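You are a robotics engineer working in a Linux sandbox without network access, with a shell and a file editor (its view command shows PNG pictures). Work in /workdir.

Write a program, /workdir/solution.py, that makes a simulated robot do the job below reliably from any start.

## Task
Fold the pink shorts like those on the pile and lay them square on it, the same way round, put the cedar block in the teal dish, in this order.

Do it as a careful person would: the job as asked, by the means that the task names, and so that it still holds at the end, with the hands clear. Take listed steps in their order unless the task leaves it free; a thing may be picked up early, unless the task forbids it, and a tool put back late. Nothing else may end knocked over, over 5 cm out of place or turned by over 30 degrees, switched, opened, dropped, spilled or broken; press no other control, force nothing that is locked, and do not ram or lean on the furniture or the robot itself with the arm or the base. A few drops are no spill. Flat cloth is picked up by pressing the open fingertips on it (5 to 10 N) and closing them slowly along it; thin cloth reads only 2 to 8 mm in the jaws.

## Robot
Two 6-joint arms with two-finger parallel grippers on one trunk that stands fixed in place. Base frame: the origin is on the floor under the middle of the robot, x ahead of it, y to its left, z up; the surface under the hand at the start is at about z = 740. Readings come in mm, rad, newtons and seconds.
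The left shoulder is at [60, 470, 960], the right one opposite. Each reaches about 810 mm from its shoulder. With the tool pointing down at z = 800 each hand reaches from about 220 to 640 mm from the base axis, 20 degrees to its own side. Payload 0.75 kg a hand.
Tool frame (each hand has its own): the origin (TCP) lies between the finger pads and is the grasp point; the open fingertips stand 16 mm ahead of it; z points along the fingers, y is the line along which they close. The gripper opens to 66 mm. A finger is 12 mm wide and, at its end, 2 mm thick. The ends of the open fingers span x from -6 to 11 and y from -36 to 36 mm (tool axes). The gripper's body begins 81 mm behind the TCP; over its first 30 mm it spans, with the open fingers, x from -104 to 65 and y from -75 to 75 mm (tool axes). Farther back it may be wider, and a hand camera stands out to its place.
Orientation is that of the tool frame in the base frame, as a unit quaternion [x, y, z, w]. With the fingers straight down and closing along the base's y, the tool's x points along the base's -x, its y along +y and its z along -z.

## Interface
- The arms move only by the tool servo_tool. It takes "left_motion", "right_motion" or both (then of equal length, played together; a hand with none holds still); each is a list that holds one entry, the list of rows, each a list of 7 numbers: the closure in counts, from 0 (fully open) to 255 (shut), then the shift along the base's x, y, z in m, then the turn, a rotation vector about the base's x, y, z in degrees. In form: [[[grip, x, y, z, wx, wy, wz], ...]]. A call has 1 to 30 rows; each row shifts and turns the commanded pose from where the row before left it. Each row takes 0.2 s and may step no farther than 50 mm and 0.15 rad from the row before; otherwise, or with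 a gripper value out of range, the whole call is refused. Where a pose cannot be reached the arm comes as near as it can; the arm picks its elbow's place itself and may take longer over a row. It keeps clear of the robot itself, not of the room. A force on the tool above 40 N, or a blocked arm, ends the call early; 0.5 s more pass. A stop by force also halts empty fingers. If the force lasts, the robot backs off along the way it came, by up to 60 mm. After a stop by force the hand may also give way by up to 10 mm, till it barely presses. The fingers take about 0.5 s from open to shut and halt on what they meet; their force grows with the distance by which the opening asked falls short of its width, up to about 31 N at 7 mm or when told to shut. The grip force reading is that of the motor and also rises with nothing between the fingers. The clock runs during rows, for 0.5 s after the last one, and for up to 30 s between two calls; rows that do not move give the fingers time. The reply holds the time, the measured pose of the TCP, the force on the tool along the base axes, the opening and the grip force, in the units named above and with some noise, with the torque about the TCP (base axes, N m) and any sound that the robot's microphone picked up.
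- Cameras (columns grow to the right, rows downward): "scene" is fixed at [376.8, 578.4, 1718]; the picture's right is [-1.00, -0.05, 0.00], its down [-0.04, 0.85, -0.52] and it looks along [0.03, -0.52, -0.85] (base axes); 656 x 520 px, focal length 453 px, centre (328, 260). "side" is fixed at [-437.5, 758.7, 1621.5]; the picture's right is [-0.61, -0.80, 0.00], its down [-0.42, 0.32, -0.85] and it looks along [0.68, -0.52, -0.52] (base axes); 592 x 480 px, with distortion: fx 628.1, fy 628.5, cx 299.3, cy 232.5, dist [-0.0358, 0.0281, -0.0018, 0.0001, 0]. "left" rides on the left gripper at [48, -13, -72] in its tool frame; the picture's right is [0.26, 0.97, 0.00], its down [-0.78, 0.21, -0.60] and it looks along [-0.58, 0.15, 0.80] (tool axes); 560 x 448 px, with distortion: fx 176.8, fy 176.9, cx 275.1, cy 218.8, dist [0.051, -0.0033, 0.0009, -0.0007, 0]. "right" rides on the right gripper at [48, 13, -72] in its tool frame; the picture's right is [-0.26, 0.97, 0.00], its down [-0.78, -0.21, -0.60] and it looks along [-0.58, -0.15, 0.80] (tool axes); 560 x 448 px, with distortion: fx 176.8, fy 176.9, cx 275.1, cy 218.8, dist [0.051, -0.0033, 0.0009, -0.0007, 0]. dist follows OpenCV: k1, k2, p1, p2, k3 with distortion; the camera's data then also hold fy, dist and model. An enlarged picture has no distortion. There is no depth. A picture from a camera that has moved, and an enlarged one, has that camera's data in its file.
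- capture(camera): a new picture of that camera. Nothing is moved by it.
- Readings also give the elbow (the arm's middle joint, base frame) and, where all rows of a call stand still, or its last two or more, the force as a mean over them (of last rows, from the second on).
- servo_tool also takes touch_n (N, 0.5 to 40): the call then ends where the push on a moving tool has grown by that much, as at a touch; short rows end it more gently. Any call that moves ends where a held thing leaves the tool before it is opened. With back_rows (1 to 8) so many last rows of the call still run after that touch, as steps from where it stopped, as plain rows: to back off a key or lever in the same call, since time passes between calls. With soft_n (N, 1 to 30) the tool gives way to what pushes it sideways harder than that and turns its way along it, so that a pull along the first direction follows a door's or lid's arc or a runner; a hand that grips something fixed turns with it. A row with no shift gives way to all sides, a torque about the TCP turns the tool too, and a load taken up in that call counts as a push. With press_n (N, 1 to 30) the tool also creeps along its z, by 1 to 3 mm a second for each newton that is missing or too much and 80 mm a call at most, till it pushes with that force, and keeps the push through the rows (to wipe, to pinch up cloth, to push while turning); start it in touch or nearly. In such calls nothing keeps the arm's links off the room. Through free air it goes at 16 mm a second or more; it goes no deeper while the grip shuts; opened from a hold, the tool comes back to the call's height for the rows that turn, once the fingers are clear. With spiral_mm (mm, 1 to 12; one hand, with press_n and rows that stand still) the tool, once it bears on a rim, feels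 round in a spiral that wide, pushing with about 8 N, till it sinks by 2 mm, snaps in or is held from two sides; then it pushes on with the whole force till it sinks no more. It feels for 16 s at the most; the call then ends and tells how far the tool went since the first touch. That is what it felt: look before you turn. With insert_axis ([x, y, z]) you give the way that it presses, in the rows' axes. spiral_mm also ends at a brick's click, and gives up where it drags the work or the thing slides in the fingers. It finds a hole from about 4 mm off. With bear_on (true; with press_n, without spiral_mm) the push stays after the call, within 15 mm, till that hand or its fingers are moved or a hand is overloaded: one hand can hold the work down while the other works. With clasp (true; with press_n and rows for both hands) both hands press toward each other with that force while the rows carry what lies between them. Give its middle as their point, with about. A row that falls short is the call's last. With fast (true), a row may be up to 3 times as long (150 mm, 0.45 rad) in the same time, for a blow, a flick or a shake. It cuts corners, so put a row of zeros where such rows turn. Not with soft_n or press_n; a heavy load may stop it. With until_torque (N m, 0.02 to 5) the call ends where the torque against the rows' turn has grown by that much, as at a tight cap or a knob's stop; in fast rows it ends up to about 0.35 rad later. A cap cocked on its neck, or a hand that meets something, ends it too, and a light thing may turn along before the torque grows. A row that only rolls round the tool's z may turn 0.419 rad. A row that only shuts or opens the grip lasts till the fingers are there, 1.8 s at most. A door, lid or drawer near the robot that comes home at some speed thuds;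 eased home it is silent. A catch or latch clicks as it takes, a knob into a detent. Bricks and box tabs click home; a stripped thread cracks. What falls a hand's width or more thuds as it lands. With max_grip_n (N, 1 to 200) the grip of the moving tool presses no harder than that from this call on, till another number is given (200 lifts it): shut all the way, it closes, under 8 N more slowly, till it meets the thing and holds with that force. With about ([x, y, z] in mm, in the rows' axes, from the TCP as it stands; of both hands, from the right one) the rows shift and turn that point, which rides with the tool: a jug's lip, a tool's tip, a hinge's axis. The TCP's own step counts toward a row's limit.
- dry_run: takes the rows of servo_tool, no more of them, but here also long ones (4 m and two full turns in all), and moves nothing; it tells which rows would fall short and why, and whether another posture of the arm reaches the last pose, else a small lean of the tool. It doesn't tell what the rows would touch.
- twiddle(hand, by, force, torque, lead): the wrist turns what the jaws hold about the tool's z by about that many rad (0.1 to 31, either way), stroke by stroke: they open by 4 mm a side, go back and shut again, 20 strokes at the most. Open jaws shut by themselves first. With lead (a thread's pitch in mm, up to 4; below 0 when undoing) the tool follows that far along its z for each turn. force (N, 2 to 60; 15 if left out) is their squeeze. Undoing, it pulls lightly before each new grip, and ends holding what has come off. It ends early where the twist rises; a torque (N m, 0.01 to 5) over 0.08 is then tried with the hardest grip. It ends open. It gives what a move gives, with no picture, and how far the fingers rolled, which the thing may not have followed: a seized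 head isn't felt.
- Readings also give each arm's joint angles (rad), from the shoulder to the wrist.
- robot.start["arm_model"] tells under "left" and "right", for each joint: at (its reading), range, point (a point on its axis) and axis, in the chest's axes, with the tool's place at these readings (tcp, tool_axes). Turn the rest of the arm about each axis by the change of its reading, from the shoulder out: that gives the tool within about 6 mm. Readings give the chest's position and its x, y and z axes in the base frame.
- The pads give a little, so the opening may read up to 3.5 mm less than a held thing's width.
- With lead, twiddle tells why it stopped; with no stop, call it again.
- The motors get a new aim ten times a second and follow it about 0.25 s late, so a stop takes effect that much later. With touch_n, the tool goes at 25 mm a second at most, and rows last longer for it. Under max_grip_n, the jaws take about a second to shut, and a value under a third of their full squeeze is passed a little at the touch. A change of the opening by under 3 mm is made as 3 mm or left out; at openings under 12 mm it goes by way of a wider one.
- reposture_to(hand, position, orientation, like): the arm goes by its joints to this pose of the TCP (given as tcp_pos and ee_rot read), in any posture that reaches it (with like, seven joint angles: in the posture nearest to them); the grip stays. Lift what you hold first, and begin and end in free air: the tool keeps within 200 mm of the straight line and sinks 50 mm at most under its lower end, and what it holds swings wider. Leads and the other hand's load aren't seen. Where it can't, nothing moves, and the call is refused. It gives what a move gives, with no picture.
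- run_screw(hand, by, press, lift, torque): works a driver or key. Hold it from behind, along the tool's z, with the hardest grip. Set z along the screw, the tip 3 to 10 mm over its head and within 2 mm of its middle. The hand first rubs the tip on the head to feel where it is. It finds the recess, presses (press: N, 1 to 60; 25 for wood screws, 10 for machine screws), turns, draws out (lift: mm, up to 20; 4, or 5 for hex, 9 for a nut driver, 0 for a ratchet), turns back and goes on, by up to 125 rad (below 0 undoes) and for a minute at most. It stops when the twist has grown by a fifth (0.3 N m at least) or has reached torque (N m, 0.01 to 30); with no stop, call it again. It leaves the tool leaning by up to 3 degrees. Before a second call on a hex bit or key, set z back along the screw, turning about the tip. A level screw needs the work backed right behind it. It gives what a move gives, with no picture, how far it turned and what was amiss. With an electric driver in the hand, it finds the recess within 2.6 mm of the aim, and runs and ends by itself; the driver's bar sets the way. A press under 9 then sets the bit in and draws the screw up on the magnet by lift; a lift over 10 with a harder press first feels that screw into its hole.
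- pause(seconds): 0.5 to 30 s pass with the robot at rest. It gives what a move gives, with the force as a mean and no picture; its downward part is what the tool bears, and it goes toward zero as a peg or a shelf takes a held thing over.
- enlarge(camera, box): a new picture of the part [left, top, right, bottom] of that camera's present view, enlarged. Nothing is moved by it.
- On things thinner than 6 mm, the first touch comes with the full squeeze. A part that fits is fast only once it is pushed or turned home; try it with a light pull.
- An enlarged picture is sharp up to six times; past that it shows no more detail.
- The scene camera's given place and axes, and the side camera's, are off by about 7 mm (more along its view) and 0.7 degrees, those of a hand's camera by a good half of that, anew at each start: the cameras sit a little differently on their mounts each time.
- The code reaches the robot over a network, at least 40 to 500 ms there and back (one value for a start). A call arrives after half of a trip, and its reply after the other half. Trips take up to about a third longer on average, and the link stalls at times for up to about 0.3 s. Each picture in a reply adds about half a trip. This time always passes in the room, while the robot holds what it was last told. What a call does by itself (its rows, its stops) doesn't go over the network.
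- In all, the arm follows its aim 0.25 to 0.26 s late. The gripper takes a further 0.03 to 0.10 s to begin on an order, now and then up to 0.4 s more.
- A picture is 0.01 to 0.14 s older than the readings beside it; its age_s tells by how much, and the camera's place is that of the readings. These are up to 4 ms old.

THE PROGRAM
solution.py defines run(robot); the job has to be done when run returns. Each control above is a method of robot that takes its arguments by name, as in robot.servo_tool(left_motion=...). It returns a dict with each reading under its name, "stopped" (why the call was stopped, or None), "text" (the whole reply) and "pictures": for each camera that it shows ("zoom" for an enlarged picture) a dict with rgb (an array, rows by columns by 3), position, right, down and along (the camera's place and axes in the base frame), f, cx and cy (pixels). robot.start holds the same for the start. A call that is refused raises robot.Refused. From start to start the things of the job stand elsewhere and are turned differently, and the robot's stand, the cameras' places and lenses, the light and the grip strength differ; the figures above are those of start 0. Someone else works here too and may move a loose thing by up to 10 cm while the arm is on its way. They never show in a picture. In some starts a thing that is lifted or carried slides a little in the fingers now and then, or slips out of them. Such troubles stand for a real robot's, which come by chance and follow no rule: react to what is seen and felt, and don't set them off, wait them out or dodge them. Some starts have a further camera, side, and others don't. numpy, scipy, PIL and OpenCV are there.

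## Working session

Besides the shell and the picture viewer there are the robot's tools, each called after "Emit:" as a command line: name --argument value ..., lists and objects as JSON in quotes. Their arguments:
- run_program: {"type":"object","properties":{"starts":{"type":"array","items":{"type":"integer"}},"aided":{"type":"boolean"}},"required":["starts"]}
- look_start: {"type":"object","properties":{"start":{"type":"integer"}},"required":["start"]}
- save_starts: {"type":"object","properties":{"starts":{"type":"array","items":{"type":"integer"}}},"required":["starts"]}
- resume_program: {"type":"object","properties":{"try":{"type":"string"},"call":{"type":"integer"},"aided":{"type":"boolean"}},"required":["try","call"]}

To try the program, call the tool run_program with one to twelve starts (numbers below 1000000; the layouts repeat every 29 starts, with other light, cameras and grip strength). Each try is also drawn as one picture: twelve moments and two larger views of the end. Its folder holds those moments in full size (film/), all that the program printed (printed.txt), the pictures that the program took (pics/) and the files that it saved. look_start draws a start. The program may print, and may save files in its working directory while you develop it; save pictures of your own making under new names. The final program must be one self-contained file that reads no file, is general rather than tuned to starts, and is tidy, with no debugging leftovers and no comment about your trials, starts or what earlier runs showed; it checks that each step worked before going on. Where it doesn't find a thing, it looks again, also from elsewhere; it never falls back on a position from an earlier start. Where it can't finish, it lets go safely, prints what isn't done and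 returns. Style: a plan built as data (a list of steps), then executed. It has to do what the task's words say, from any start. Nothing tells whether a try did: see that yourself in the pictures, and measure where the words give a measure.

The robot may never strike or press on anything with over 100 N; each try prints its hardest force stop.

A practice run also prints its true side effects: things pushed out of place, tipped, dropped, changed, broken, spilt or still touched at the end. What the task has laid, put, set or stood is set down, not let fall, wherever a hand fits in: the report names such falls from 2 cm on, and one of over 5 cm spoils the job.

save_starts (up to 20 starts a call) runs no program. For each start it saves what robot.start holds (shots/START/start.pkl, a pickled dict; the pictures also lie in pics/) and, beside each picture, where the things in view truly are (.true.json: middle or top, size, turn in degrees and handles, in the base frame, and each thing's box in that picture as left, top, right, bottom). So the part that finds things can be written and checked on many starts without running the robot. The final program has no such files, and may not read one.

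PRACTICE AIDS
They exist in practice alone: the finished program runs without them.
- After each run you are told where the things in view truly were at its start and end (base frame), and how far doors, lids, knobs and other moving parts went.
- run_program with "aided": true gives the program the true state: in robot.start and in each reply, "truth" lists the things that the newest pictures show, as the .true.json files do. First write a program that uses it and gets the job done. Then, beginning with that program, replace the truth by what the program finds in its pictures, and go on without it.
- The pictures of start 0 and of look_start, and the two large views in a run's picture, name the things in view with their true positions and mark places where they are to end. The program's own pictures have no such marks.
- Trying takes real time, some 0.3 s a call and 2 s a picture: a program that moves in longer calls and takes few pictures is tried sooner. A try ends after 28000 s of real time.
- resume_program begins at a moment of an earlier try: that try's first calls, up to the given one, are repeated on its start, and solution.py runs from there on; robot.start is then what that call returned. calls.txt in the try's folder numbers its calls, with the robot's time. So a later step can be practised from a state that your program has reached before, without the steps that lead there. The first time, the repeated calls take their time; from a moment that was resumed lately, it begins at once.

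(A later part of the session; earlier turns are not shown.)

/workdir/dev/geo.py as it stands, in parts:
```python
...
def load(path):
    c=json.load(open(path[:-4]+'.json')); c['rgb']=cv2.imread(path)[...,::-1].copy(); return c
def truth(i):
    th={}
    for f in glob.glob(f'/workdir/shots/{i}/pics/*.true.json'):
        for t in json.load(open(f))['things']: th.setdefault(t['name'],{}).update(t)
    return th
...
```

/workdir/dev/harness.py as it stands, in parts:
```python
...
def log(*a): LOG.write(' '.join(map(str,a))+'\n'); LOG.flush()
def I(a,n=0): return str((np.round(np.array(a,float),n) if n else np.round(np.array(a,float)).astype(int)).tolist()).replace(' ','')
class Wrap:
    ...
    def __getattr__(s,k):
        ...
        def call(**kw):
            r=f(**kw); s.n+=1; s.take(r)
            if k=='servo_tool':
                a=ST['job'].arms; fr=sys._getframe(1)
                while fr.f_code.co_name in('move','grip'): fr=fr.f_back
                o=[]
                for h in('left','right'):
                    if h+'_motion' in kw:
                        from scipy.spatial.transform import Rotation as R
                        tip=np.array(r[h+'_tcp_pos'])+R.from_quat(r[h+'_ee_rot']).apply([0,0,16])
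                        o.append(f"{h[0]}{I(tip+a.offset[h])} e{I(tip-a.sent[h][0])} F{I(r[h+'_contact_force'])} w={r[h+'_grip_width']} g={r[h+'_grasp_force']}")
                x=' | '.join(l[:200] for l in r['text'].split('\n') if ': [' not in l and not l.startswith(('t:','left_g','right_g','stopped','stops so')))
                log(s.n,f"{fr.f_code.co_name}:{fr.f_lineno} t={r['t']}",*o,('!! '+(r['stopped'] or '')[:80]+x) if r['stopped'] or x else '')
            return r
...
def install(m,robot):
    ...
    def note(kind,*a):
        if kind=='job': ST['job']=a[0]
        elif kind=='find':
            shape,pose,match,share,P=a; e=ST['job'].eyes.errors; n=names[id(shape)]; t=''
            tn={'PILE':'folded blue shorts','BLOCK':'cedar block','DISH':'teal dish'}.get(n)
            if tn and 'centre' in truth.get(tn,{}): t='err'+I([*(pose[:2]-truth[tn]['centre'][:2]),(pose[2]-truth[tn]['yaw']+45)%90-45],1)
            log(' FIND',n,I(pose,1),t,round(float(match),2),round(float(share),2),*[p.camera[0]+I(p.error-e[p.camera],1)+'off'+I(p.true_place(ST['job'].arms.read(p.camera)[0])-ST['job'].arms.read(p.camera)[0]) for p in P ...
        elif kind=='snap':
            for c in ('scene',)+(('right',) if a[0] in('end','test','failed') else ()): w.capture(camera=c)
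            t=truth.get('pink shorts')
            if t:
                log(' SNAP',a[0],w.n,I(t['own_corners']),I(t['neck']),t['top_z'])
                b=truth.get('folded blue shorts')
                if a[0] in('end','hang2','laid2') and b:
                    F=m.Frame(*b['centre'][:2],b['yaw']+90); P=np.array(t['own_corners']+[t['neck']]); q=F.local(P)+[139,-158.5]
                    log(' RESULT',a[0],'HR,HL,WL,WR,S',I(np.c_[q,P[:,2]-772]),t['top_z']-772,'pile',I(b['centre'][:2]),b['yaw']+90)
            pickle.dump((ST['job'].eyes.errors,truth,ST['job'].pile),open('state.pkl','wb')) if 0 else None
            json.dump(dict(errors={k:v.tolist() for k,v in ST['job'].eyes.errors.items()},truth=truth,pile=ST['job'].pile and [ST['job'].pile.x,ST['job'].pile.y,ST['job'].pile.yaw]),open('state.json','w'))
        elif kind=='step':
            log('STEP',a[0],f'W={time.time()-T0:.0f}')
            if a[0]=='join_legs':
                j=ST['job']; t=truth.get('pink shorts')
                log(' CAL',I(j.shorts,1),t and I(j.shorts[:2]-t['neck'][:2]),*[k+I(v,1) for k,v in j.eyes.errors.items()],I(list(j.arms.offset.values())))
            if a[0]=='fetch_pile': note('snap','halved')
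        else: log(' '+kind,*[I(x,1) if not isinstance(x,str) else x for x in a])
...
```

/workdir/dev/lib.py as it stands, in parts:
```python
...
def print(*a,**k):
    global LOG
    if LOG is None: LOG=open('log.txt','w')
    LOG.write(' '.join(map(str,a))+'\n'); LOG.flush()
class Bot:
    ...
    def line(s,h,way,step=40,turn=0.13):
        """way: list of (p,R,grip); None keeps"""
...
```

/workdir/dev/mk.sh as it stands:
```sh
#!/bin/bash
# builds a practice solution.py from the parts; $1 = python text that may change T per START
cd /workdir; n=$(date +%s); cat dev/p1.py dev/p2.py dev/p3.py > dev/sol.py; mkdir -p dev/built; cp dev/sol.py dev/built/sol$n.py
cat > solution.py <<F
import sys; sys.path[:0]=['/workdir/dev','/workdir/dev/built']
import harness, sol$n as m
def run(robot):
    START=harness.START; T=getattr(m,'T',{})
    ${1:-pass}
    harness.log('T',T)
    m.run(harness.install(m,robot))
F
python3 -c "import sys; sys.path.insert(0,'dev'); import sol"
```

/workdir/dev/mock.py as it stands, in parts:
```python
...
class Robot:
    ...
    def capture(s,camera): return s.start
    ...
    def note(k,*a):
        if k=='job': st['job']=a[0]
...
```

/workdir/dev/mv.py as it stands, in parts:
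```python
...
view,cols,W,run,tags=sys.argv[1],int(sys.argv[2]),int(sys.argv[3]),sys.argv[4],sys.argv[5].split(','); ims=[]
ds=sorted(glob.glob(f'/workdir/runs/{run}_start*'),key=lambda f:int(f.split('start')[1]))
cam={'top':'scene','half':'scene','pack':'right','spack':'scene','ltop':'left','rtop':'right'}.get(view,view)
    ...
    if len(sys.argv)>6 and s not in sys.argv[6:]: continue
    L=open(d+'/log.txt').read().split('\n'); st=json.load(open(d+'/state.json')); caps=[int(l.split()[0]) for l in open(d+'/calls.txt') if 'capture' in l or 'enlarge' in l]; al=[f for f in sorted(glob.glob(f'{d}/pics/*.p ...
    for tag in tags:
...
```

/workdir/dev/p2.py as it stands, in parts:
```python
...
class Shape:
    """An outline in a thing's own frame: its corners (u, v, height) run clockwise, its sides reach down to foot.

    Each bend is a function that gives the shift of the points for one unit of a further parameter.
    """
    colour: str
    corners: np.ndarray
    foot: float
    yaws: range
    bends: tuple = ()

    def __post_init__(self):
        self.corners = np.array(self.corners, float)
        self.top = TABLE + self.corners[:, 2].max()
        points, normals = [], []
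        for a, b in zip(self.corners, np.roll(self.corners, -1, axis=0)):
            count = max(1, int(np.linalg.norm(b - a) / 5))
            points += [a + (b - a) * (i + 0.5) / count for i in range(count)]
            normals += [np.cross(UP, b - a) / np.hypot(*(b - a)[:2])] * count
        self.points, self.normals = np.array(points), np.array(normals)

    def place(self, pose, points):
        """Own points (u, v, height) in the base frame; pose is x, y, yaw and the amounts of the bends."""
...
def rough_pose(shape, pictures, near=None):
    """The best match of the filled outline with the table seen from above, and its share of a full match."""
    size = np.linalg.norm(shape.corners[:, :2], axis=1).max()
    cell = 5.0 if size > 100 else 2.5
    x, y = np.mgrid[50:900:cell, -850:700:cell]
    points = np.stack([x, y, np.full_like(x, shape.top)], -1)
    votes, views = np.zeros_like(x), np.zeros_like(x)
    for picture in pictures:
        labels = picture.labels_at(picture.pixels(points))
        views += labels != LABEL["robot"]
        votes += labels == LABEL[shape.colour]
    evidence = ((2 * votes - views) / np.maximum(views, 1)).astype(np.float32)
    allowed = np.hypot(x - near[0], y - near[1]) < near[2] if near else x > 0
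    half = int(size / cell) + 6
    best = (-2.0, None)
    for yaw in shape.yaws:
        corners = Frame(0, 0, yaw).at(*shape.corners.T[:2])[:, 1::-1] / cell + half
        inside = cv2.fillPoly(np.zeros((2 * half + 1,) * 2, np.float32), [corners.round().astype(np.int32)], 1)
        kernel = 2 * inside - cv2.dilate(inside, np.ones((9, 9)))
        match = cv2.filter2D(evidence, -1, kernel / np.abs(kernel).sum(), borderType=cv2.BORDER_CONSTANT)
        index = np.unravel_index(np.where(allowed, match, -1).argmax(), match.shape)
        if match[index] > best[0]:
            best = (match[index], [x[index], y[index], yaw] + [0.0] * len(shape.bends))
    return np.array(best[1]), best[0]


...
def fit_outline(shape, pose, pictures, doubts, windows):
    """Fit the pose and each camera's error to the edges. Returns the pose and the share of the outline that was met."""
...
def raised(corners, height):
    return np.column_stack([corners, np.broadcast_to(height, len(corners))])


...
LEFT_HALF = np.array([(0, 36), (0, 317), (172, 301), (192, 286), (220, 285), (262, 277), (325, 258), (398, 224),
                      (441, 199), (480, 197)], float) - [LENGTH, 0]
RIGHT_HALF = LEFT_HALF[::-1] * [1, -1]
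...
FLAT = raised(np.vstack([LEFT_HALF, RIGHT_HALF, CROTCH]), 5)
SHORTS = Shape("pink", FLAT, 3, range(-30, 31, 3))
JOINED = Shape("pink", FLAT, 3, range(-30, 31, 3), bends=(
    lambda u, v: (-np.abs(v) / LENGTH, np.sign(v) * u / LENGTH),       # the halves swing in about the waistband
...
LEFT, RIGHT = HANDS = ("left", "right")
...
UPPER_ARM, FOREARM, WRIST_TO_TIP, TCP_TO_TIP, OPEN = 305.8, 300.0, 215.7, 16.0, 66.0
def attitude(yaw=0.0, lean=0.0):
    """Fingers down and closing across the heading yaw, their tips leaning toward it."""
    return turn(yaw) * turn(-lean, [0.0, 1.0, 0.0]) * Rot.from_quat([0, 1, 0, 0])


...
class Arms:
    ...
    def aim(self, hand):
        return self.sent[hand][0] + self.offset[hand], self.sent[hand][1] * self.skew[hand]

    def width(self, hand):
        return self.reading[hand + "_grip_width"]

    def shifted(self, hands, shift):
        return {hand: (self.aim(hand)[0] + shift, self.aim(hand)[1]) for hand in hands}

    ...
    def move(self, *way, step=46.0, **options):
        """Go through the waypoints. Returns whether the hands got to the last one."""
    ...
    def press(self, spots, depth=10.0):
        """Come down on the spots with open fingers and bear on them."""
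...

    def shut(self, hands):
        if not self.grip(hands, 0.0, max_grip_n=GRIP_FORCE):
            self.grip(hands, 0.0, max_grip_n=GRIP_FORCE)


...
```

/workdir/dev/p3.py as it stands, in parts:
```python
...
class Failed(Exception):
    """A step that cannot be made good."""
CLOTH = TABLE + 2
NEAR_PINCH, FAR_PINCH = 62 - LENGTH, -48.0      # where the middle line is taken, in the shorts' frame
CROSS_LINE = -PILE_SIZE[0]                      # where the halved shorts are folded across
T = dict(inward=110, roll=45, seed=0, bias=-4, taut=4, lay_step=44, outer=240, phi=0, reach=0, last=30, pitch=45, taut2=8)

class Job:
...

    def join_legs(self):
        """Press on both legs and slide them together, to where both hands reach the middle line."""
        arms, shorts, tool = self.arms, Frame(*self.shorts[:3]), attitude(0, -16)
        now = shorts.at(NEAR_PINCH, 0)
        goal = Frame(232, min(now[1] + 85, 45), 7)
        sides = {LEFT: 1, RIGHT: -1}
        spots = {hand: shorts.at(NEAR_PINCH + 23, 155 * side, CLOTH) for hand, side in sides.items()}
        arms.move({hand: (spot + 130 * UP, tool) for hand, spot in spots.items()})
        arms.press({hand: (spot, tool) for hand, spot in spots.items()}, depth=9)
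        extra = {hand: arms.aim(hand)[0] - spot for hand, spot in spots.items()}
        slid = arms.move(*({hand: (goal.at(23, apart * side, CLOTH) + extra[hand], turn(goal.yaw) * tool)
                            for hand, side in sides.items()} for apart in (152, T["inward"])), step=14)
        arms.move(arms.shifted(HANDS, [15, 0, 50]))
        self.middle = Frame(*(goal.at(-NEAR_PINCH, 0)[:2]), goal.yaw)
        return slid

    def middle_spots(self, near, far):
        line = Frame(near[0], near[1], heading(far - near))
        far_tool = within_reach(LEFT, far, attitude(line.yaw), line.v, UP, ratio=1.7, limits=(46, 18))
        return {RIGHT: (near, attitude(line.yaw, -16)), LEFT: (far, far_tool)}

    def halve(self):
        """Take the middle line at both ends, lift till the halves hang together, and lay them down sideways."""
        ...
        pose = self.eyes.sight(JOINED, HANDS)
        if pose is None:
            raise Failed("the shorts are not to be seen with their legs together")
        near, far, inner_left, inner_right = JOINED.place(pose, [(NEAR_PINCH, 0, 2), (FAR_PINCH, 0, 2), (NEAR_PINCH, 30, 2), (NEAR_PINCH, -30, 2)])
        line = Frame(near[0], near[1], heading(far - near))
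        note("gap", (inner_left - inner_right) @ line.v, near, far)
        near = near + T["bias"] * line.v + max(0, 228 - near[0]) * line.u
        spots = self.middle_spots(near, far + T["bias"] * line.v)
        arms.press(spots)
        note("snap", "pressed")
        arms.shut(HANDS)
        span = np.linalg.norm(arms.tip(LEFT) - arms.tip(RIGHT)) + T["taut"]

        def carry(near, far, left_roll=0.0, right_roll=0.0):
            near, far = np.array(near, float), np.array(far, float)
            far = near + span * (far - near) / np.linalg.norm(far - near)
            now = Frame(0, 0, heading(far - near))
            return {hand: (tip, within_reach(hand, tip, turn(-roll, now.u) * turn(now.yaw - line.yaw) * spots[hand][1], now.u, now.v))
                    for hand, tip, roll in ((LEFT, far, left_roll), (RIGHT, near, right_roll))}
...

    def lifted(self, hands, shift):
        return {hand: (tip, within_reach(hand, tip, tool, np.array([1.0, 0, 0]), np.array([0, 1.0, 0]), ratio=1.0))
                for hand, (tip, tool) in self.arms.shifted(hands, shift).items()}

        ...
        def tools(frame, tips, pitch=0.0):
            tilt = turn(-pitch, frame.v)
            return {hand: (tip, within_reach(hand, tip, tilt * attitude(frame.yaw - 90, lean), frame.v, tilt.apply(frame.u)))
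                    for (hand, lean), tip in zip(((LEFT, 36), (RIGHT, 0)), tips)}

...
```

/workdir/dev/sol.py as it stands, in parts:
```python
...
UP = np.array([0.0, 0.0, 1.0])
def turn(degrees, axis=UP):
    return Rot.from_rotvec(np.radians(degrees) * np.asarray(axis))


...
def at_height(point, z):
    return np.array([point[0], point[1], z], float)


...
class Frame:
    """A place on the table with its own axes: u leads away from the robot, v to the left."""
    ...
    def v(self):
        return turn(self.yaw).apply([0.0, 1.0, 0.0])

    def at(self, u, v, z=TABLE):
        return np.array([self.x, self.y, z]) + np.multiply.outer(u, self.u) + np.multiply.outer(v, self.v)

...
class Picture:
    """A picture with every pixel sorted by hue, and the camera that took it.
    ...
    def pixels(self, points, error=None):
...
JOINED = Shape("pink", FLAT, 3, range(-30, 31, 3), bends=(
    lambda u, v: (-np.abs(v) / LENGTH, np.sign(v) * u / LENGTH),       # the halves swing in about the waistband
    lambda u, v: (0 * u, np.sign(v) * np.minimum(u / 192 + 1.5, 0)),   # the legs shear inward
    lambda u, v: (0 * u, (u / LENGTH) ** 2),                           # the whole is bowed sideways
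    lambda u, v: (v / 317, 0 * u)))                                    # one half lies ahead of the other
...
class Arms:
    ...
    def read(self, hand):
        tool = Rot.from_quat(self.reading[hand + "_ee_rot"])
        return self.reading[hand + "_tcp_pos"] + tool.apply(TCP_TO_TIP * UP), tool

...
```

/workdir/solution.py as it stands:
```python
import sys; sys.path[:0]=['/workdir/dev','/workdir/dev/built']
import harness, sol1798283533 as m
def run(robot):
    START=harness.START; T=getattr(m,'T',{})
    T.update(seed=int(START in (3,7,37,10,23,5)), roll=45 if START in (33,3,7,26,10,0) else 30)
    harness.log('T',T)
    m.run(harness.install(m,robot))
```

View /workdir/dev/v.png

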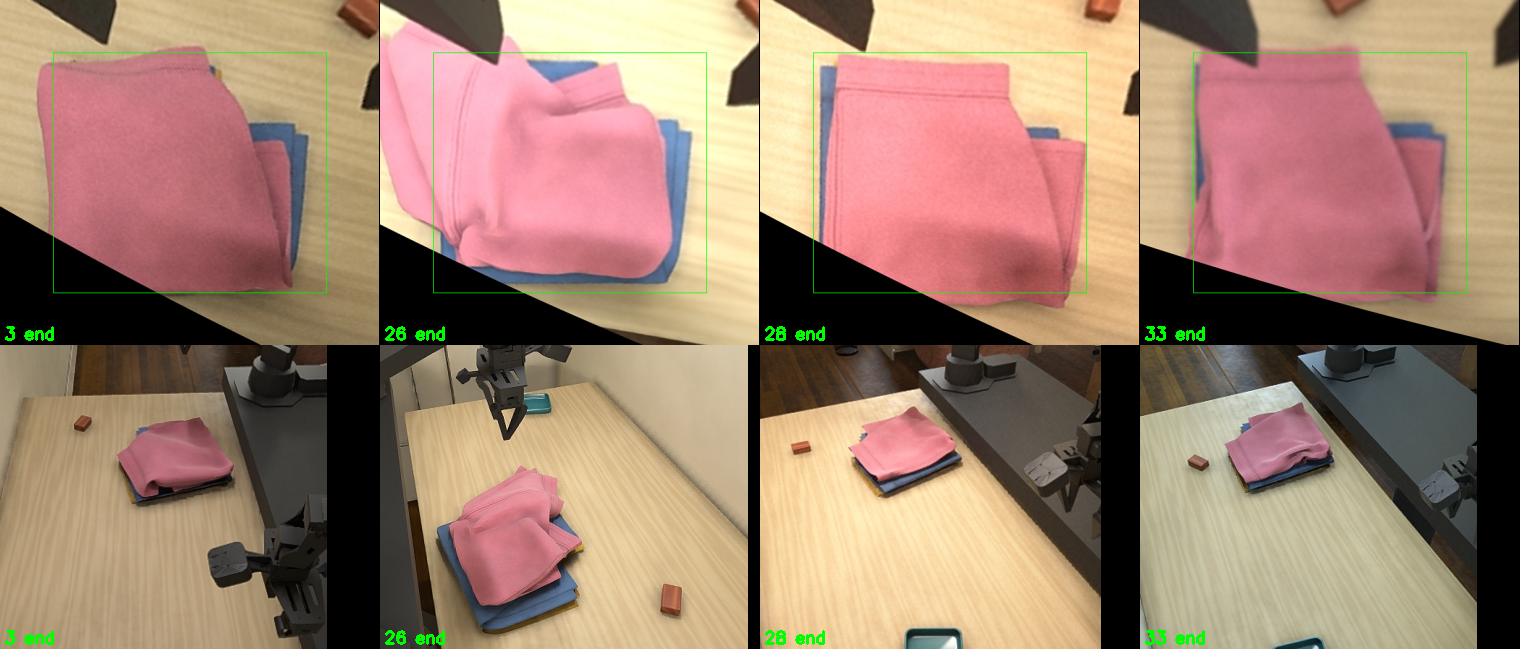

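```bash
cd /workdir; python3 dev/sum.py 016 'j' ; for s in 7 10 28 19; do echo == $s; grep -E "^T|JOINED|gap|press:370|SNAP (pressed|test) |shut:373|halve:5(06|08)" runs/016_start$s/log.txt | head -9 | cut -c1-200; done; python3 dev/mv.py right 4 400 016 18 7 10 28 19 33 26 3 0; cp dev/v.png dev/v1.png; python3 - <<'E'
import sys,glob,json,cv2,numpy as np
sys.path.insert(0,'/workdir/dev')
from geo import *; import sol,re
ims=[]
for s in (7,10,28,19,33,26,3,0):
    d=f'/workdir/runs/016_start{s}'; st=json.load(open(d+'/state.json')); L=open(d+'/log.txt').read()
    g=re.search(r' gap \S+ (\S+) (\S+)',L); near=np.array(json.loads(g.group(1)))
    pr=json.loads(re.search(r'press:370.* r(\[\S+\])',L[L.index('STEP halve'):]).group(1))
    caps=[int(l.split()[0]) for l in open(d+'/calls.txt') if 'capture' in l]; al=[f for f in sorted(glob.glob(f'{d}/pics/*.png')) if '/000_' not in f]
    f=[f for n,f in zip(caps,al) if f.endswith('right.png') and n<19][-1]; p=load(f); P=sol.Picture('right',p,st['errors']['right'])
    m=re.search(r'FIND JOINED.* r(\[\S+?\])off',L); P.error=P.error+np.array(json.loads(m.group(1)))
    U,V=np.meshgrid(np.arange(200,-100,-.75),np.arange(150,-150,-.75),indexing='ij'); uv=P.pixels(sol.Frame(*near[:2],0).at(U,V,746)).astype(np.float32)
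    im=cv2.remap(p['rgb'],uv[...,0],uv[...,1],cv2.INTER_CUBIC)
    for dv in(-33,0,33): cv2.circle(im,(int((150-(pr[1]-near[1]+dv))/.75),int((200-(pr[0]-near[0]))/.75)),3,(0,255,0),-1)
    cv2.putText(im,str(s),(4,390),0,.6,(0,255,0),2); ims.append(im)
cv2.imwrite('/workdir/dev/v.png',np.vstack([np.hstack(ims[:4]),np.hstack(ims[4:])])[...,::-1])
E
```

```text
0 JOINED [659.4,99.1,7.3,46.0,5.8,0.9,-0.7] 0.7 0.63 gap -28.1
3 JOINED [655.2,100.6,7.4,41.6,9.7,2.0,0.4] 0.72 0.63 gap -25.6
5 JOINED [657.3,99.7,5.9,41.3,12.6,-13.4,-7.0] 0.72 0.6 gap -29.1
7 JOINED [660.7,95.2,6.7,50.0,4.5,-2.1,-6.3] 0.68 0.59 gap -33.3
10 JOINED [654.9,38.7,2.6,40.3,10.7,10.5,-7.8] 0.71 0.56 gap -24.7
19 JOINED [654.9,28.3,2.0,44.5,12.3,9.9,-9.6] 0.67 0.55 gap -34.1
21 JOINED [655.9,67.3,3.2,40.8,-0.1,18.4,-5.0] 0.69 0.49
23 JOINED [624.3,-3.7,1.1,-1.4,-0.5,6.0,11.2] 0.7 0.38
26 JOINED [664.6,79.8,5.8,44.0,8.2,10.1,-3.5] 0.69 0.6 gap -27.8
28 JOINED [653.6,64.6,3.2,42.0,11.6,5.3,-4.7] 0.7 0.63 gap -28.8
33 JOINED [659.8,106.5,8.3,45.3,4.2,0.1,-2.9] 0.7 0.56 gap -24.5
37 JOINED [646.2,40.7,3.3,17.9,-7.3,-8.6,12.0] 0.7 0.43
== 7
T {'inward': 110, 'roll': 45, 'seed': 1, 'bias': -4, 'taut': 4, 'lay_step': 44, 'outer': 240, 'phi': 0, 'reach': 0, 'last': 30, 'pitch': 45, 'taut2': 8}
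11 press:370 t=11.3 l[328,196,742] e[1,0,8] F[2,-1,7] w=65.9 g=0.0 r[326,-117,744] e[-1,-4,9] F[-6,-8,12] w=65.9 g=0.1 
 FIND JOINED [660.7,95.2,6.7,50.0,4.5,-2.1,-6.3]  0.68 0.59 l[-0.2,0.4,-0.5,1.0,0.6,-0.2]off[-3,-3,4] r[0.0,0.3,-0.3,-0.4,-0.6,-4.4]off[0,6,9]
 gap -33.3 [245.7,45.2,742.0] [613.1,89.7,742.0]
20 press:370 t=24.3 l[617,83,749] e[-1,-2,10] F[-14,12,13] w=65.9 g=0.1 r[248,44,744] e[2,-2,10] F[-8,-18,11] w=65.9 g=0.0 
 SNAP pressed 21 [[189,-228,742],[176,301,672],[615,287,745],[664,-103,749]] [653,91,743] 769.0
22 shut:373 t=27.5 l[618,80,749] e[0,-4,11] F[-12,9,10] w=5.0 g=33.2 r[249,46,744] e[2,0,11] F[0,0,10] w=2.9 g=33.3 
24 halve:508 t=30.5 l[614,91,822] e[-8,0,-18] F[-9,6,-2] w=5.0 g=32.4 r[249,33,798] e[-3,-8,-17] F[1,2,-7] w=2.9 g=32.9 
 SNAP test 26 [[204,-200,755],[169,293,695],[633,245,747],[669,-41,751]] [645,99,849] 849.0
== 10
T {'inward': 110, 'roll': 45, 'seed': 1, 'bias': -4, 'taut': 4, 'lay_step': 44, 'outer': 240, 'phi': 0, 'reach': 0, 'last': 30, 'pitch': 45, 'taut2': 8}
11 press:370 t=10.4 l[316,97,746] e[0,2,12] F[-3,5,17] w=66.0 g=0.0 r[318,-214,743] e[0,1,9] F[0,1,10] w=66.0 g=0.1 
 FIND JOINED [654.9,38.7,2.6,40.3,10.7,10.5,-7.8]  0.71 0.56 l[0.5,-0.6,0.0,-0.5,-0.3,-1.5]off[1,-3,-1] r[-0.1,0.2,-0.5,1.0,-0.3,1.2]off[3,3,-6]
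 gap -24.7 [237.0,27.7,742.0] [607.0,36.6,742.0]
20 press:370 t=22.4 l[609,32,745] e[-1,5,6] F[-12,11,11] w=66.0 g=0.0 r[239,24,745] e[4,-4,11] F[-3,-10,16] w=66.0 g=0.1 
 SNAP pressed 21 [[184,-244,741],[170,293,701],[636,233,745],[661,-161,749]] [655,35,743] 768.0
22 shut:373 t=25.1 l[610,31,746] e[0,3,6] F[-2,2,6] w=4.2 g=27.3 r[240,27,745] e[5,-1,12] F[-3,-10,15] w=3.9 g=28.0 
24 halve:508 t=27.8 l[607,37,831] e[-8,0,-10] F[-12,11,1] w=4.2 g=28.0 r[239,16,800] e[-3,-8,-15] F[1,1,-7] w=3.3 g=28.2 
 SNAP test 26 [[191,-210,743],[178,293,738],[655,167,744],[670,-91,748]] [647,38,847] 855.0
== 28
T {'inward': 110, 'roll': 30, 'seed': 0, 'bias': -4, 'taut': 4, 'lay_step': 44, 'outer': 240, 'phi': 0, 'reach': 0, 'last': 30, 'pitch': 45, 'taut2': 8}
11 press:370 t=9.1 l[267,197,742] e[0,2,8] F[-1,3,10] w=65.9 g=0.1 r[267,-115,741] e[-1,-3,6] F[-4,-5,7] w=65.9 g=0.0 
 FIND JOINED [653.6,64.6,3.2,42.0,11.6,5.3,-4.7]  0.7 0.63 l[-0.2,0.2,-0.1,-0.4,0.0,2.9]off[1,0,3] r[0.3,0.1,-0.4,1.2,-3.6,-5.4]off[-9,7,-1]
 gap -28.8 [236.0,45.6,742.0] [605.7,62.0,742.0]
20 press:370 t=19.8 l[610,54,749] e[0,0,10] F[-13,12,13] w=65.9 g=0.0 r[235,39,739] e[0,-5,5] F[-6,-15,9] w=65.9 g=0.1 
 SNAP pressed 21 [[175,-223,742],[141,310,743],[633,260,745],[658,-134,749]] [655,61,743] 759.0
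22 shut:373 t=22.0 l[612,53,749] e[2,-1,10] F[-12,14,10] w=5.5 g=19.8 r[236,42,739] e[0,-3,5] F[-3,-7,8] w=3.9 g=25.1 
23 halve:508 t=23.4 l[612,62,776] e[-9,0,-23] F[17,-16,-9] w=5.5 g=19.8 r[238,32,796] e[-3,-9,-19] F[2,2,-7] w=3.9 g=24.8 
 SNAP test 25 [[176,-195,755],[142,263,755],[631,225,746],[656,-101,755]] [651,70,798] 815.0
== 19
T {'inward': 110, 'roll': 30, 'seed': 0, 'bias': -4, 'taut': 4, 'lay_step': 44, 'outer': 240, 'phi': 0, 'reach': 0, 'last': 30, 'pitch': 45, 'taut2': 8}
11 press:370 t=10.7 l[325,91,741] e[0,2,6] F[2,-1,4] w=66.0 g=0.0 r[324,-220,747] e[-1,0,12] F[-7,-5,19] w=66.0 g=0.0 
 FIND JOINED [654.9,28.3,2.0,44.5,12.3,9.9,-9.6]  0.67 0.55 l[-1.1,0.6,-0.6,1.2,4.7,1.3]off[-6,9,6] r[0.2,0.5,-0.3,1.3,-0.8,0.2]off[2,4,6]
 gap -34.1 [236.9,21.3,742.0] [606.9,26.8,742.0]
20 press:370 t=23.2 l[612,17,757] e[1,-2,18] F[-10,9,16] w=65.8 g=0.1 r[241,20,749] e[4,-3,15] F[-5,-13,20] w=66.0 g=0.0 
 SNAP pressed 21 [[179,-242,740],[171,294,698],[634,227,745],[653,-165,749]] [653,29,743] 769.0
22 shut:373 t=25.9 l[611,14,758] e[1,-5,18] F[1,-2,10] w=4.6 g=29.0 r[242,25,749] e[6,3,15] F[-2,-7,16] w=4.6 g=28.8 
23 halve:508 t=27.4 l[606,27,775] e[-9,0,-24] F[16,-16,-10] w=4.6 g=28.7 r[240,9,798] e[-2,-8,-17] F[1,1,-8] w=4.3 g=29.2 
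 SNAP test 25 [[168,-209,725],[179,254,678],[621,205,749],[651,-132,749]] [638,38,787] 817.0
```

View /workdir/dev/v.png

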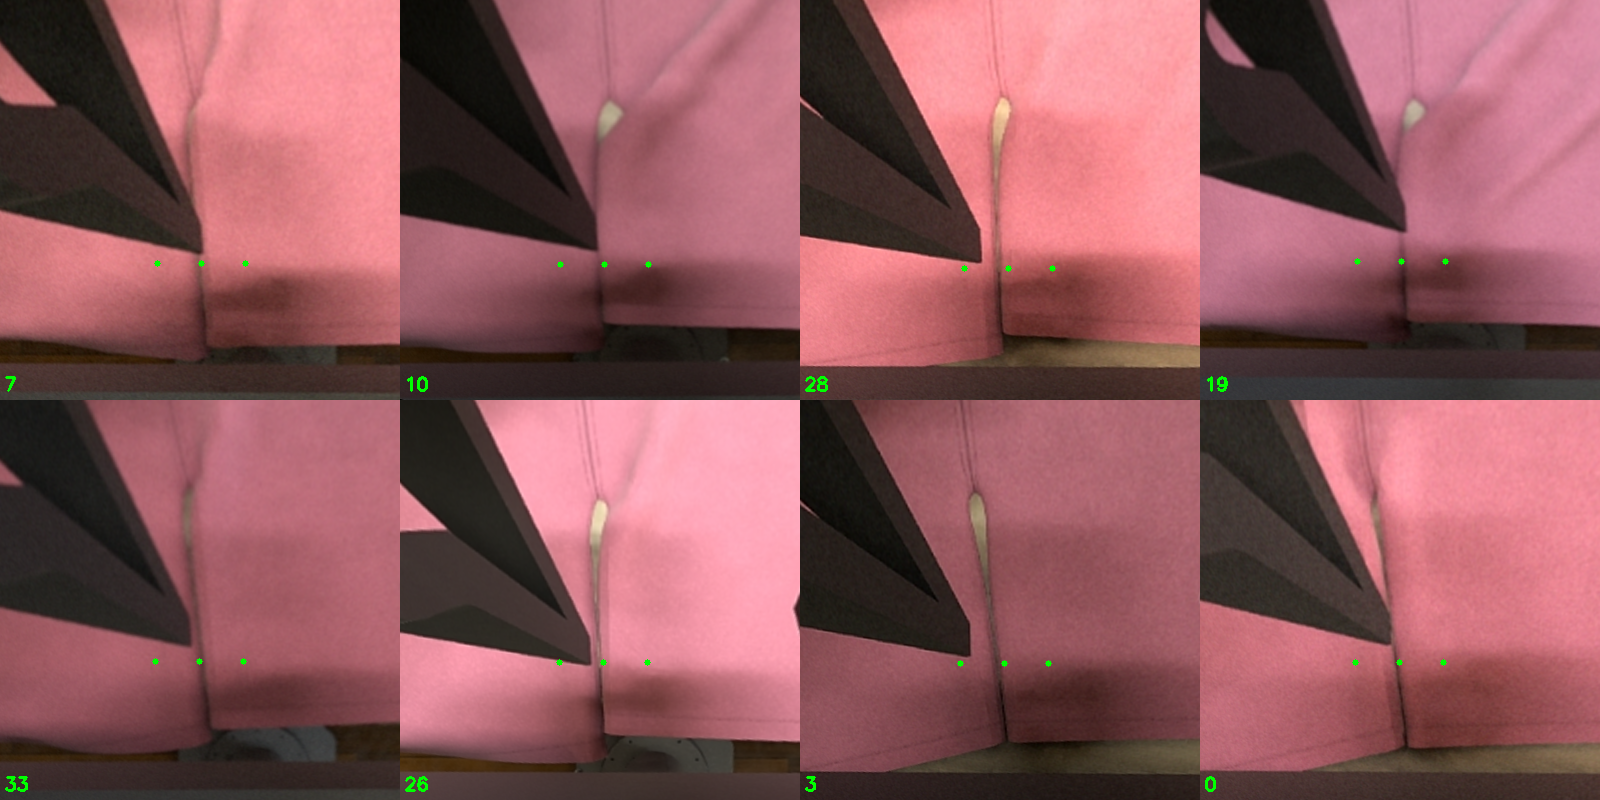

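```bash
cd /workdir/runs/016_start7; ls; sed -n 18,26p calls.txt | cut -c1-400; head -c 1500 printed.txt; python3 - <<'E'
import json,glob,numpy as np
# roll of the right hand at the 'test' picture, from the camera's axes
for s in (7,10,28,19,33,26,3,0,5):
    d=f'/workdir/runs/016_start{s}'
    st=json.load(open(d+'/state.json')); print(s,np.round(st['errors']['right'],1),np.round(st['errors']['left'],1))
E
```

```text
calls.txt
film
film.png
log.txt
pics
printed.txt
solution.py
state.json
18 18.7 s capture
19 22.8 s servo_tool
20 24.3 s servo_tool
21 24.4 s capture
22 27.5 s servo_tool
23 29.2 s servo_tool
24 30.5 s servo_tool
25 30.7 s capture
26 31.0 s capture
7 [-0.   3.  -2.1 -0.5  3.1 -5.1] [ 1.7 -2.8 -1.4  1.   4.  -4.6]
10 [-1.7  1.  -3.2  1.  -2.8  4.5] [-2.  -0.2 -1.3 -0.7 -3.1  2.6]
28 [ 1.9  2.   1.6  0.7 -1.2  2.2] [ 0.1  0.8 -2.2 -1.4  2.8 -3.2]
19 [-3.1  0.  -1.5  1.5 -1.6 -6. ] [ 4.4  0.3 -0.6  6.8  7.3 -7. ]
33 [-2.1  1.2  0.1 -1.6 -1.6 -1.1] [ 0.7  0.   1.5  0.5  1.3 -2.6]
26 [-1.6  0.5 -3.8 -1.1  4.7 -1.7] [ 1.2  0.5  0.9  8.2  3.4 -6.8]
3 [-0.5  1.7 -2.2  0.2 -3.9  4.7] [-1.1  2.7 -4.5  0.3  0.9 -4.1]
0 [-1.2 -0.8 -2.6  0.7 -2.8  5.4] [-0.7 -1.4  0.3  2.8  1.2 -4.4]
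5 [ 0.6  1.8 -1.   2.6 -1.7  0.3] [-0.9  1.2 -0.3  4.6  0.7 -2. ]
```

```bash
cd /workdir/dev; python3 - <<'E'
import re
s=open('harness.py').read()
s=s.replace("""o.append(f"{h[0]}{I(tip+a.offset[h])} e{I(tip-a.sent[h][0])} F{I(r[h+'_contact_force'])} w={r[h+'_grip_width']} g={r[h+'_grasp_force']}")""",
"""Q=R.from_quat(r[h+'_ee_rot']); o.append(f"{h[0]}{I(tip+a.offset[h])} e{I(tip-a.sent[h][0])} F{I(r[h+'_contact_force'])} w={r[h+'_grip_width']} g={r[h+'_grasp_force']} a{I((Q*a.sent[h][1].inv()).as_rotvec(degrees=True),1)} tilt={np.degrees(np.arcsin((Q*a.skew[h]).apply([0,1,0])[2])):.1f}")""")
s=s.replace("        elif kind=='step':","""        elif kind=='truth':
            w.capture(camera='scene'); t=truth['pink shorts']; return np.array(t['own_corners']+[t['neck']])
        elif kind=='step':""")
open('harness.py','w').write(s)
s=open('p2.py').read()
s=s.replace("""    bends: tuple = ()

""","""    bends: tuple = ()
    usual: tuple = ()

""")
s=s.replace("""    half = int(size / cell) + 6
""","""    half = int(size / cell) + 6
    bent = list(shape.usual) or [0.0] * len(shape.bends)
""")
s=s.replace("corners = Frame(0, 0, yaw).at(*shape.corners.T[:2])[:, 1::-1] / cell + half","corners = shape.place([0, 0, yaw, *bent], shape.corners)[:, 1::-1] / cell + half")
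s=s.replace("[x[index], y[index], yaw] + [0.0] * len(shape.bends))","[x[index], y[index], yaw, *bent])")
s=s.replace('JOINED = Shape("pink", FLAT, 3, range(-30, 31, 3), bends=(','JOINED = Shape("pink", raised(np.vstack([LEFT_HALF, RIGHT_HALF]), 5), 3, range(-30, 31, 3), usual=(42, 0, 0, 0), bends=(')
open('p2.py','w').write(s)
E
cat > fitj.py <<'E'
import sys,glob,json,cv2,numpy as np,re
sys.path.insert(0,'/workdir/dev')
from geo import *; import sol
run=sys.argv[1]; ims=[]
for d in sorted(glob.glob(f'/workdir/runs/{run}_start*'),key=lambda f:int(f.split('start')[1])):
    s=d.split('start')[1]; st=json.load(open(d+'/state.json')); L=open(d+'/log.txt').read()
    n0=int(re.search(r'STEP halve.*\n(\d+) ',L).group(1))
    caps=[int(l.split()[0]) for l in open(d+'/calls.txt') if 'capture' in l]; al=[f for f in sorted(glob.glob(f'{d}/pics/*.png')) if '/000_' not in f]
    P=[]
    for n,f in zip(caps,al):
        c=f.split('_')[-1][:-4]
        if n0<n<=n0+len(st['errors']): P.append(sol.Picture(c,load(f),st['errors'][c])); P[-1].raw=load(f)['rgb']
    pose,match=sol.rough_pose(sol.JOINED,P)
    pose,share=sol.fit_outline(sol.JOINED,pose,P,[(0.8,4.) if p.camera in sol.HANDS else (.1,1.) for p in P],(40,25,14,8))
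    pts=sol.JOINED.place(pose,[(-418,0,2),(-48,0,2)])
    print(s,pose.round(1),round(match,2),round(share,2),pts[:,:2].round().tolist(),[(p.error-st['errors'][p.camera]).round(1).tolist() for p in P[:2]])
    p=P[1]; U,V=np.meshgrid(np.arange(720,130,-1.5),np.arange(400,-350,-1.5),indexing='ij'); uv=p.pixels(sol.Frame(0,0,0).at(U,V,745)).astype(np.float32)
    im=cv2.remap(p.raw,uv[...,0],uv[...,1],cv2.INTER_CUBIC)
    for q in np.vstack([sol.JOINED.place(pose,sol.JOINED.points)[::3],pts]): cv2.circle(im,(int((400-q[1])/1.5),int((720-q[0])/1.5)),1,(0,255,0),-1)
    cv2.putText(im,s,(4,20),0,.6,(0,255,0),2); ims.append(cv2.resize(im,None,fx=.8,fy=.8,interpolation=cv2.INTER_AREA))
while len(ims)%4: ims.append(ims[0]*0)
cv2.imwrite('/workdir/dev/v.png',np.vstack([np.hstack(ims[i:i+4]) for i in range(0,len(ims),4)])[...,::-1])
E
./mk.sh; python3 fitj.py 016
```

```text
0 [ 6.596e+02  9.930e+01  7.200e+00  4.650e+01  5.200e+00  5.000e-01
 -1.000e+00] 0.88 0.73 [[245.0, 47.0], [612.0, 93.0]] [[0.6, -0.3, -0.2, -0.7, -2.4, -0.7], [-0.7, 0.5, -0.3, 0.7, -0.9, -7.0]]
3 [6.555e+02 1.007e+02 7.500e+00 4.230e+01 8.800e+00 2.600e+00 6.000e-01] 0.89 0.73 [[241.0, 48.0], [608.0, 94.0]] [[0.3, -0.4, -0.1, -0.5, -0.0, -1.1], [-0.1, 0.3, -0.0, 1.2, -4.8, -6.4]]
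5 [659.5 100.4   6.3  43.6   9.6  -9.8  -4.3] 0.87 0.71 [[245.0, 47.0], [612.0, 95.0]] [[-0.1, -0.2, 0.2, 0.2, 1.5, 0.6], [-0.6, 0.6, -0.3, -0.1, -4.1, -11.2]]
7 [660.9  95.2   6.7  50.5   4.   -1.5  -6.1] 0.85 0.7 [[246.0, 45.0], [613.0, 90.0]] [[-0.2, 0.4, -0.5, 0.9, 0.2, -0.0], [0.0, 0.3, -0.3, -0.5, -0.6, -4.5]]
10 [655.1  38.4   2.5  40.9  10.   10.   -8.1] 0.86 0.65 [[237.0, 28.0], [607.0, 36.0]] [[0.5, -0.5, -0.0, -0.6, -0.5, -1.3], [-0.2, 0.2, -0.5, 1.1, -0.1, 1.5]]
19 [655.2  27.9   1.8  45.1  11.6   8.6 -10.6] 0.8 0.63 [[237.0, 21.0], [607.0, 26.0]] [[-1.1, 0.6, -0.6, 1.1, 4.6, 1.3], [0.2, 0.5, -0.3, 1.5, -0.9, 0.1]]
21 [656.2  67.6   3.4  42.   -1.2  20.   -3.8] 0.81 0.56 [[238.0, 58.0], [608.0, 65.0]] [[0.4, -0.3, 0.5, -0.6, -1.4, 1.1], [-0.8, -0.1, -0.5, -0.9, 2.7, -2.9]]
23 [635.8  -4.5  -5.1  50.9   5.5   9.6 -12.4] 0.82 0.58 [[220.0, 40.0], [588.0, -0.0]] [[0.6, -0.2, -0.6, -1.7, -2.6, -0.8], [-0.2, 0.2, -0.3, 0.3, -0.6, -2.8]]
26 [665.1  79.5   5.8  44.9   7.    9.5  -3.5] 0.86 0.72 [[249.0, 45.0], [617.0, 75.0]] [[-0.1, 0.3, 0.3, -0.4, -2.7, 4.2], [-0.3, 0.3, -0.4, 0.3, -0.6, -4.4]]
28 [654.   64.5   3.1  42.6  11.1   4.9  -4.7] 0.85 0.72 [[236.0, 46.0], [606.0, 62.0]] [[-0.2, 0.3, -0.1, -0.3, -0.0, 2.8], [0.3, 0.1, -0.3, 1.1, -3.7, -5.3]]
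33 [660.  106.6   8.3  45.7   4.    0.   -2.8] 0.86 0.65 [[246.0, 47.0], [612.0, 100.0]] [[-0.0, 0.1, 0.3, 0.1, -1.0, 2.2], [-0.2, 0.5, -0.3, 1.0, 0.6, -0.9]]
37 [655.   37.   -0.8  48.1  12.1   7.   -9.6] 0.85 0.63 [[237.0, 48.0], [607.0, 38.0]] [[-0.0, -0.0, -0.4, -0.7, 0.0, -0.6], [0.3, 0.6, -0.7, 0.1, 1.6, -2.8]]
```

View /workdir/dev/v.png

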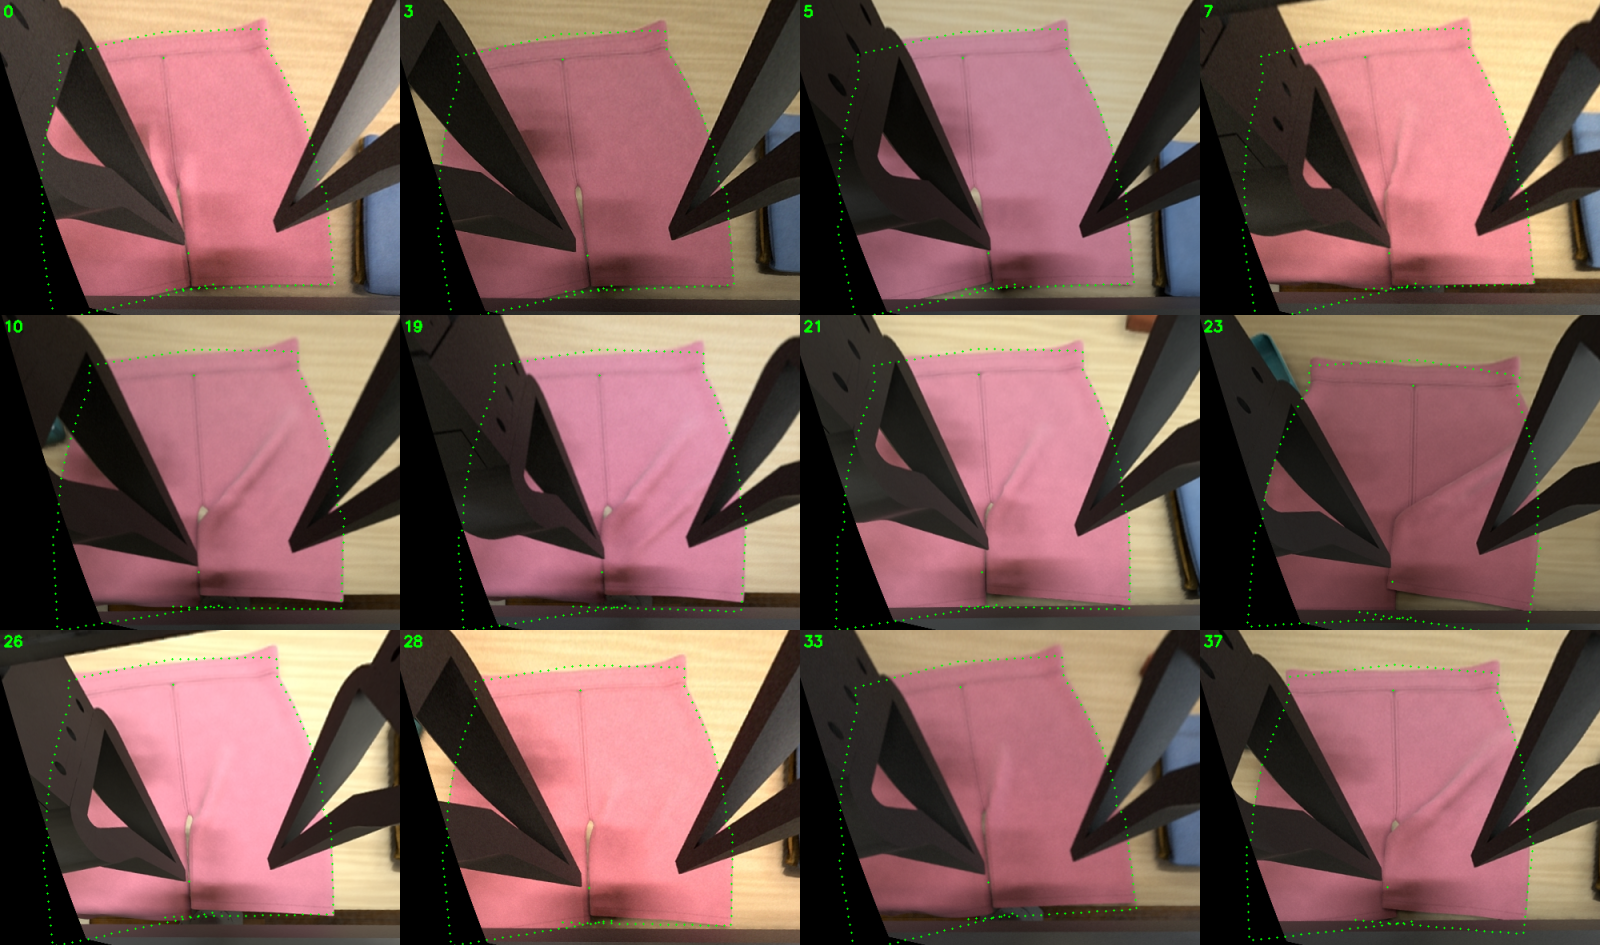

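```bash
cd /workdir/dev; python3 - <<'E'
s=open('p3.py').read()
a=s.index("    def join_legs(self):"); b=s.index("    def middle_spots")
s=s[:a]+'''    def slide(self, frames, u, aparts):
        """Bear on both halves of the flat shorts, u along them, and lead the hands from frame to frame."""
        arms = self.arms
        way = [{hand: (frame.at(u, side * apart, CLOTH), turn(frame.yaw) * attitude(0, -16 * (u < 100)))
                for hand, side in ((LEFT, 1), (RIGHT, -1))} for frame, apart in zip(frames, aparts)]
        arms.move({hand: (tip + 110 * UP, tool) for hand, (tip, tool) in way[0].items()})
        arms.press(way[0], depth=9)
        extra = {hand: arms.aim(hand)[0] - way[0][hand][0] for hand in HANDS}
        slid = arms.move(*({hand: (tip + extra[hand], tool) for hand, (tip, tool) in point.items()} for point in way[1:]), step=14)
        arms.move(arms.shifted(HANDS, [10, 0, 50]))
        return slid

    def join_legs(self):
        """Slide the shorts to where both hands reach their middle line, then slide the legs together."""
        shorts = Frame(*self.shorts[:3])
        now, goal = Frame(*shorts.at(NEAR_PINCH, 0)[:2], shorts.yaw), Frame(234, 42, 6)
        self.middle = Frame(*(goal.at(-NEAR_PINCH, 0)[:2]), goal.yaw)
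        self.slide([now, goal], T["mid"], (180, 184))
        note("snap", "slid")
        return self.slide([goal, goal], 26, (155, T["inward"]))

'''+s[b:]
s=s.replace("T = dict(inward=110,","T = dict(mid=150, exp=None, inward=110,")
s=s.replace("""        arms.press(spots)
        note("snap", "pressed")
""","""        if T["exp"]:
            return self.experiment(spots, line)
        arms.press(spots)
        note("snap", "pressed")
""")
s=s.replace("    def lifted(self","""    def experiment(self, spots, line):
        arms = self.arms
        for roll, depth, level, rows, options in T["exp"]:
            tip, tool = spots[RIGHT]
            tool = turn(roll, line.u) * tool
            arms.press({RIGHT: (tip, tool)}, depth=depth)
            if level:
                arms.level({RIGHT: tool})
            if options:
                arms.move(*[arms.shifted([RIGHT], 0)] * 6, **options)
            tilt = np.degrees(np.arcsin((arms.read(RIGHT)[1] * arms.skew[RIGHT]).apply([0, 1, 0])[2]))
            before = note("truth")
            arms.move(*({RIGHT: (*arms.aim(RIGHT), w)} for w in np.linspace(OPEN, 0, rows + 1)[1:]), max_grip_n=28)
            shut, w = note("truth"), arms.width(RIGHT)
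            down = arms.aim(RIGHT)
            arms.move({RIGHT: (at_height(down[0], 815), down[1])})
            up, w2 = note("truth"), arms.width(RIGHT)
            note("n:", f"({roll},{depth},{level},{rows},{'soft' if options else ''}) tilt {tilt:.1f} drag {((shut - before) @ line.v)[:2].round()} up {((up - before) @ line.v)[:2].round()} w {w}>{w2};")
            arms.move({RIGHT: (down[0] + 8 * UP, down[1])}, {RIGHT: down})
            arms.move(*({RIGHT: (*down, w)} for w in np.linspace(0, OPEN, 5)[1:]))
            arms.move({RIGHT: (down[0] + 60 * UP, down[1])})
        note("snap", "end")
        raise Failed("experiment")

    def lifted(self""")
open('p3.py','w').write(s)
s=open('p2.py').read()
s=s.replace("    def shut(self, hands):","""    def level(self, tools):
        \"\"\"Take out what the soft joints have turned the hands from these attitudes.\"\"\"
        return self.move({hand: (self.aim(hand)[0], tool * (self.read(hand)[1] * self.skew[hand]).inv() * self.aim(hand)[1])
                          for hand, tool in tools.items()})

    def shut(self, hands):""")
open('p2.py','w').write(s)
E
./mk.sh "
    a=[(0,10,0,1,{}),(0,10,1,1,{}),(-2,10,1,1,{}),(2,10,1,1,{}),(0,20,1,1,{}),(0,10,1,8,{})]
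    k=[33,3,7,28,37,26,10,19,23,0,5,21].index(START)
    T['exp']=(a+a)[k%6:k%6+6]; T['mid']=(150,200)[k//6]"; python3 mock.py 33 3 10 23 | head -30
```

```text
  reach halve 535 left -4 [618.0, 183.0, 784.0] [0.59, -0.35, -0.73]
start 33 time 79
  reach halve 535 left -4 [618.0, 183.0, 784.0] [0.59, -0.35, -0.73]
start 3 time 77
  reach halve 535 left -4 [618.0, 183.0, 784.0] [0.59, -0.35, -0.73]
start 10 time 79
start 23 time 80
```

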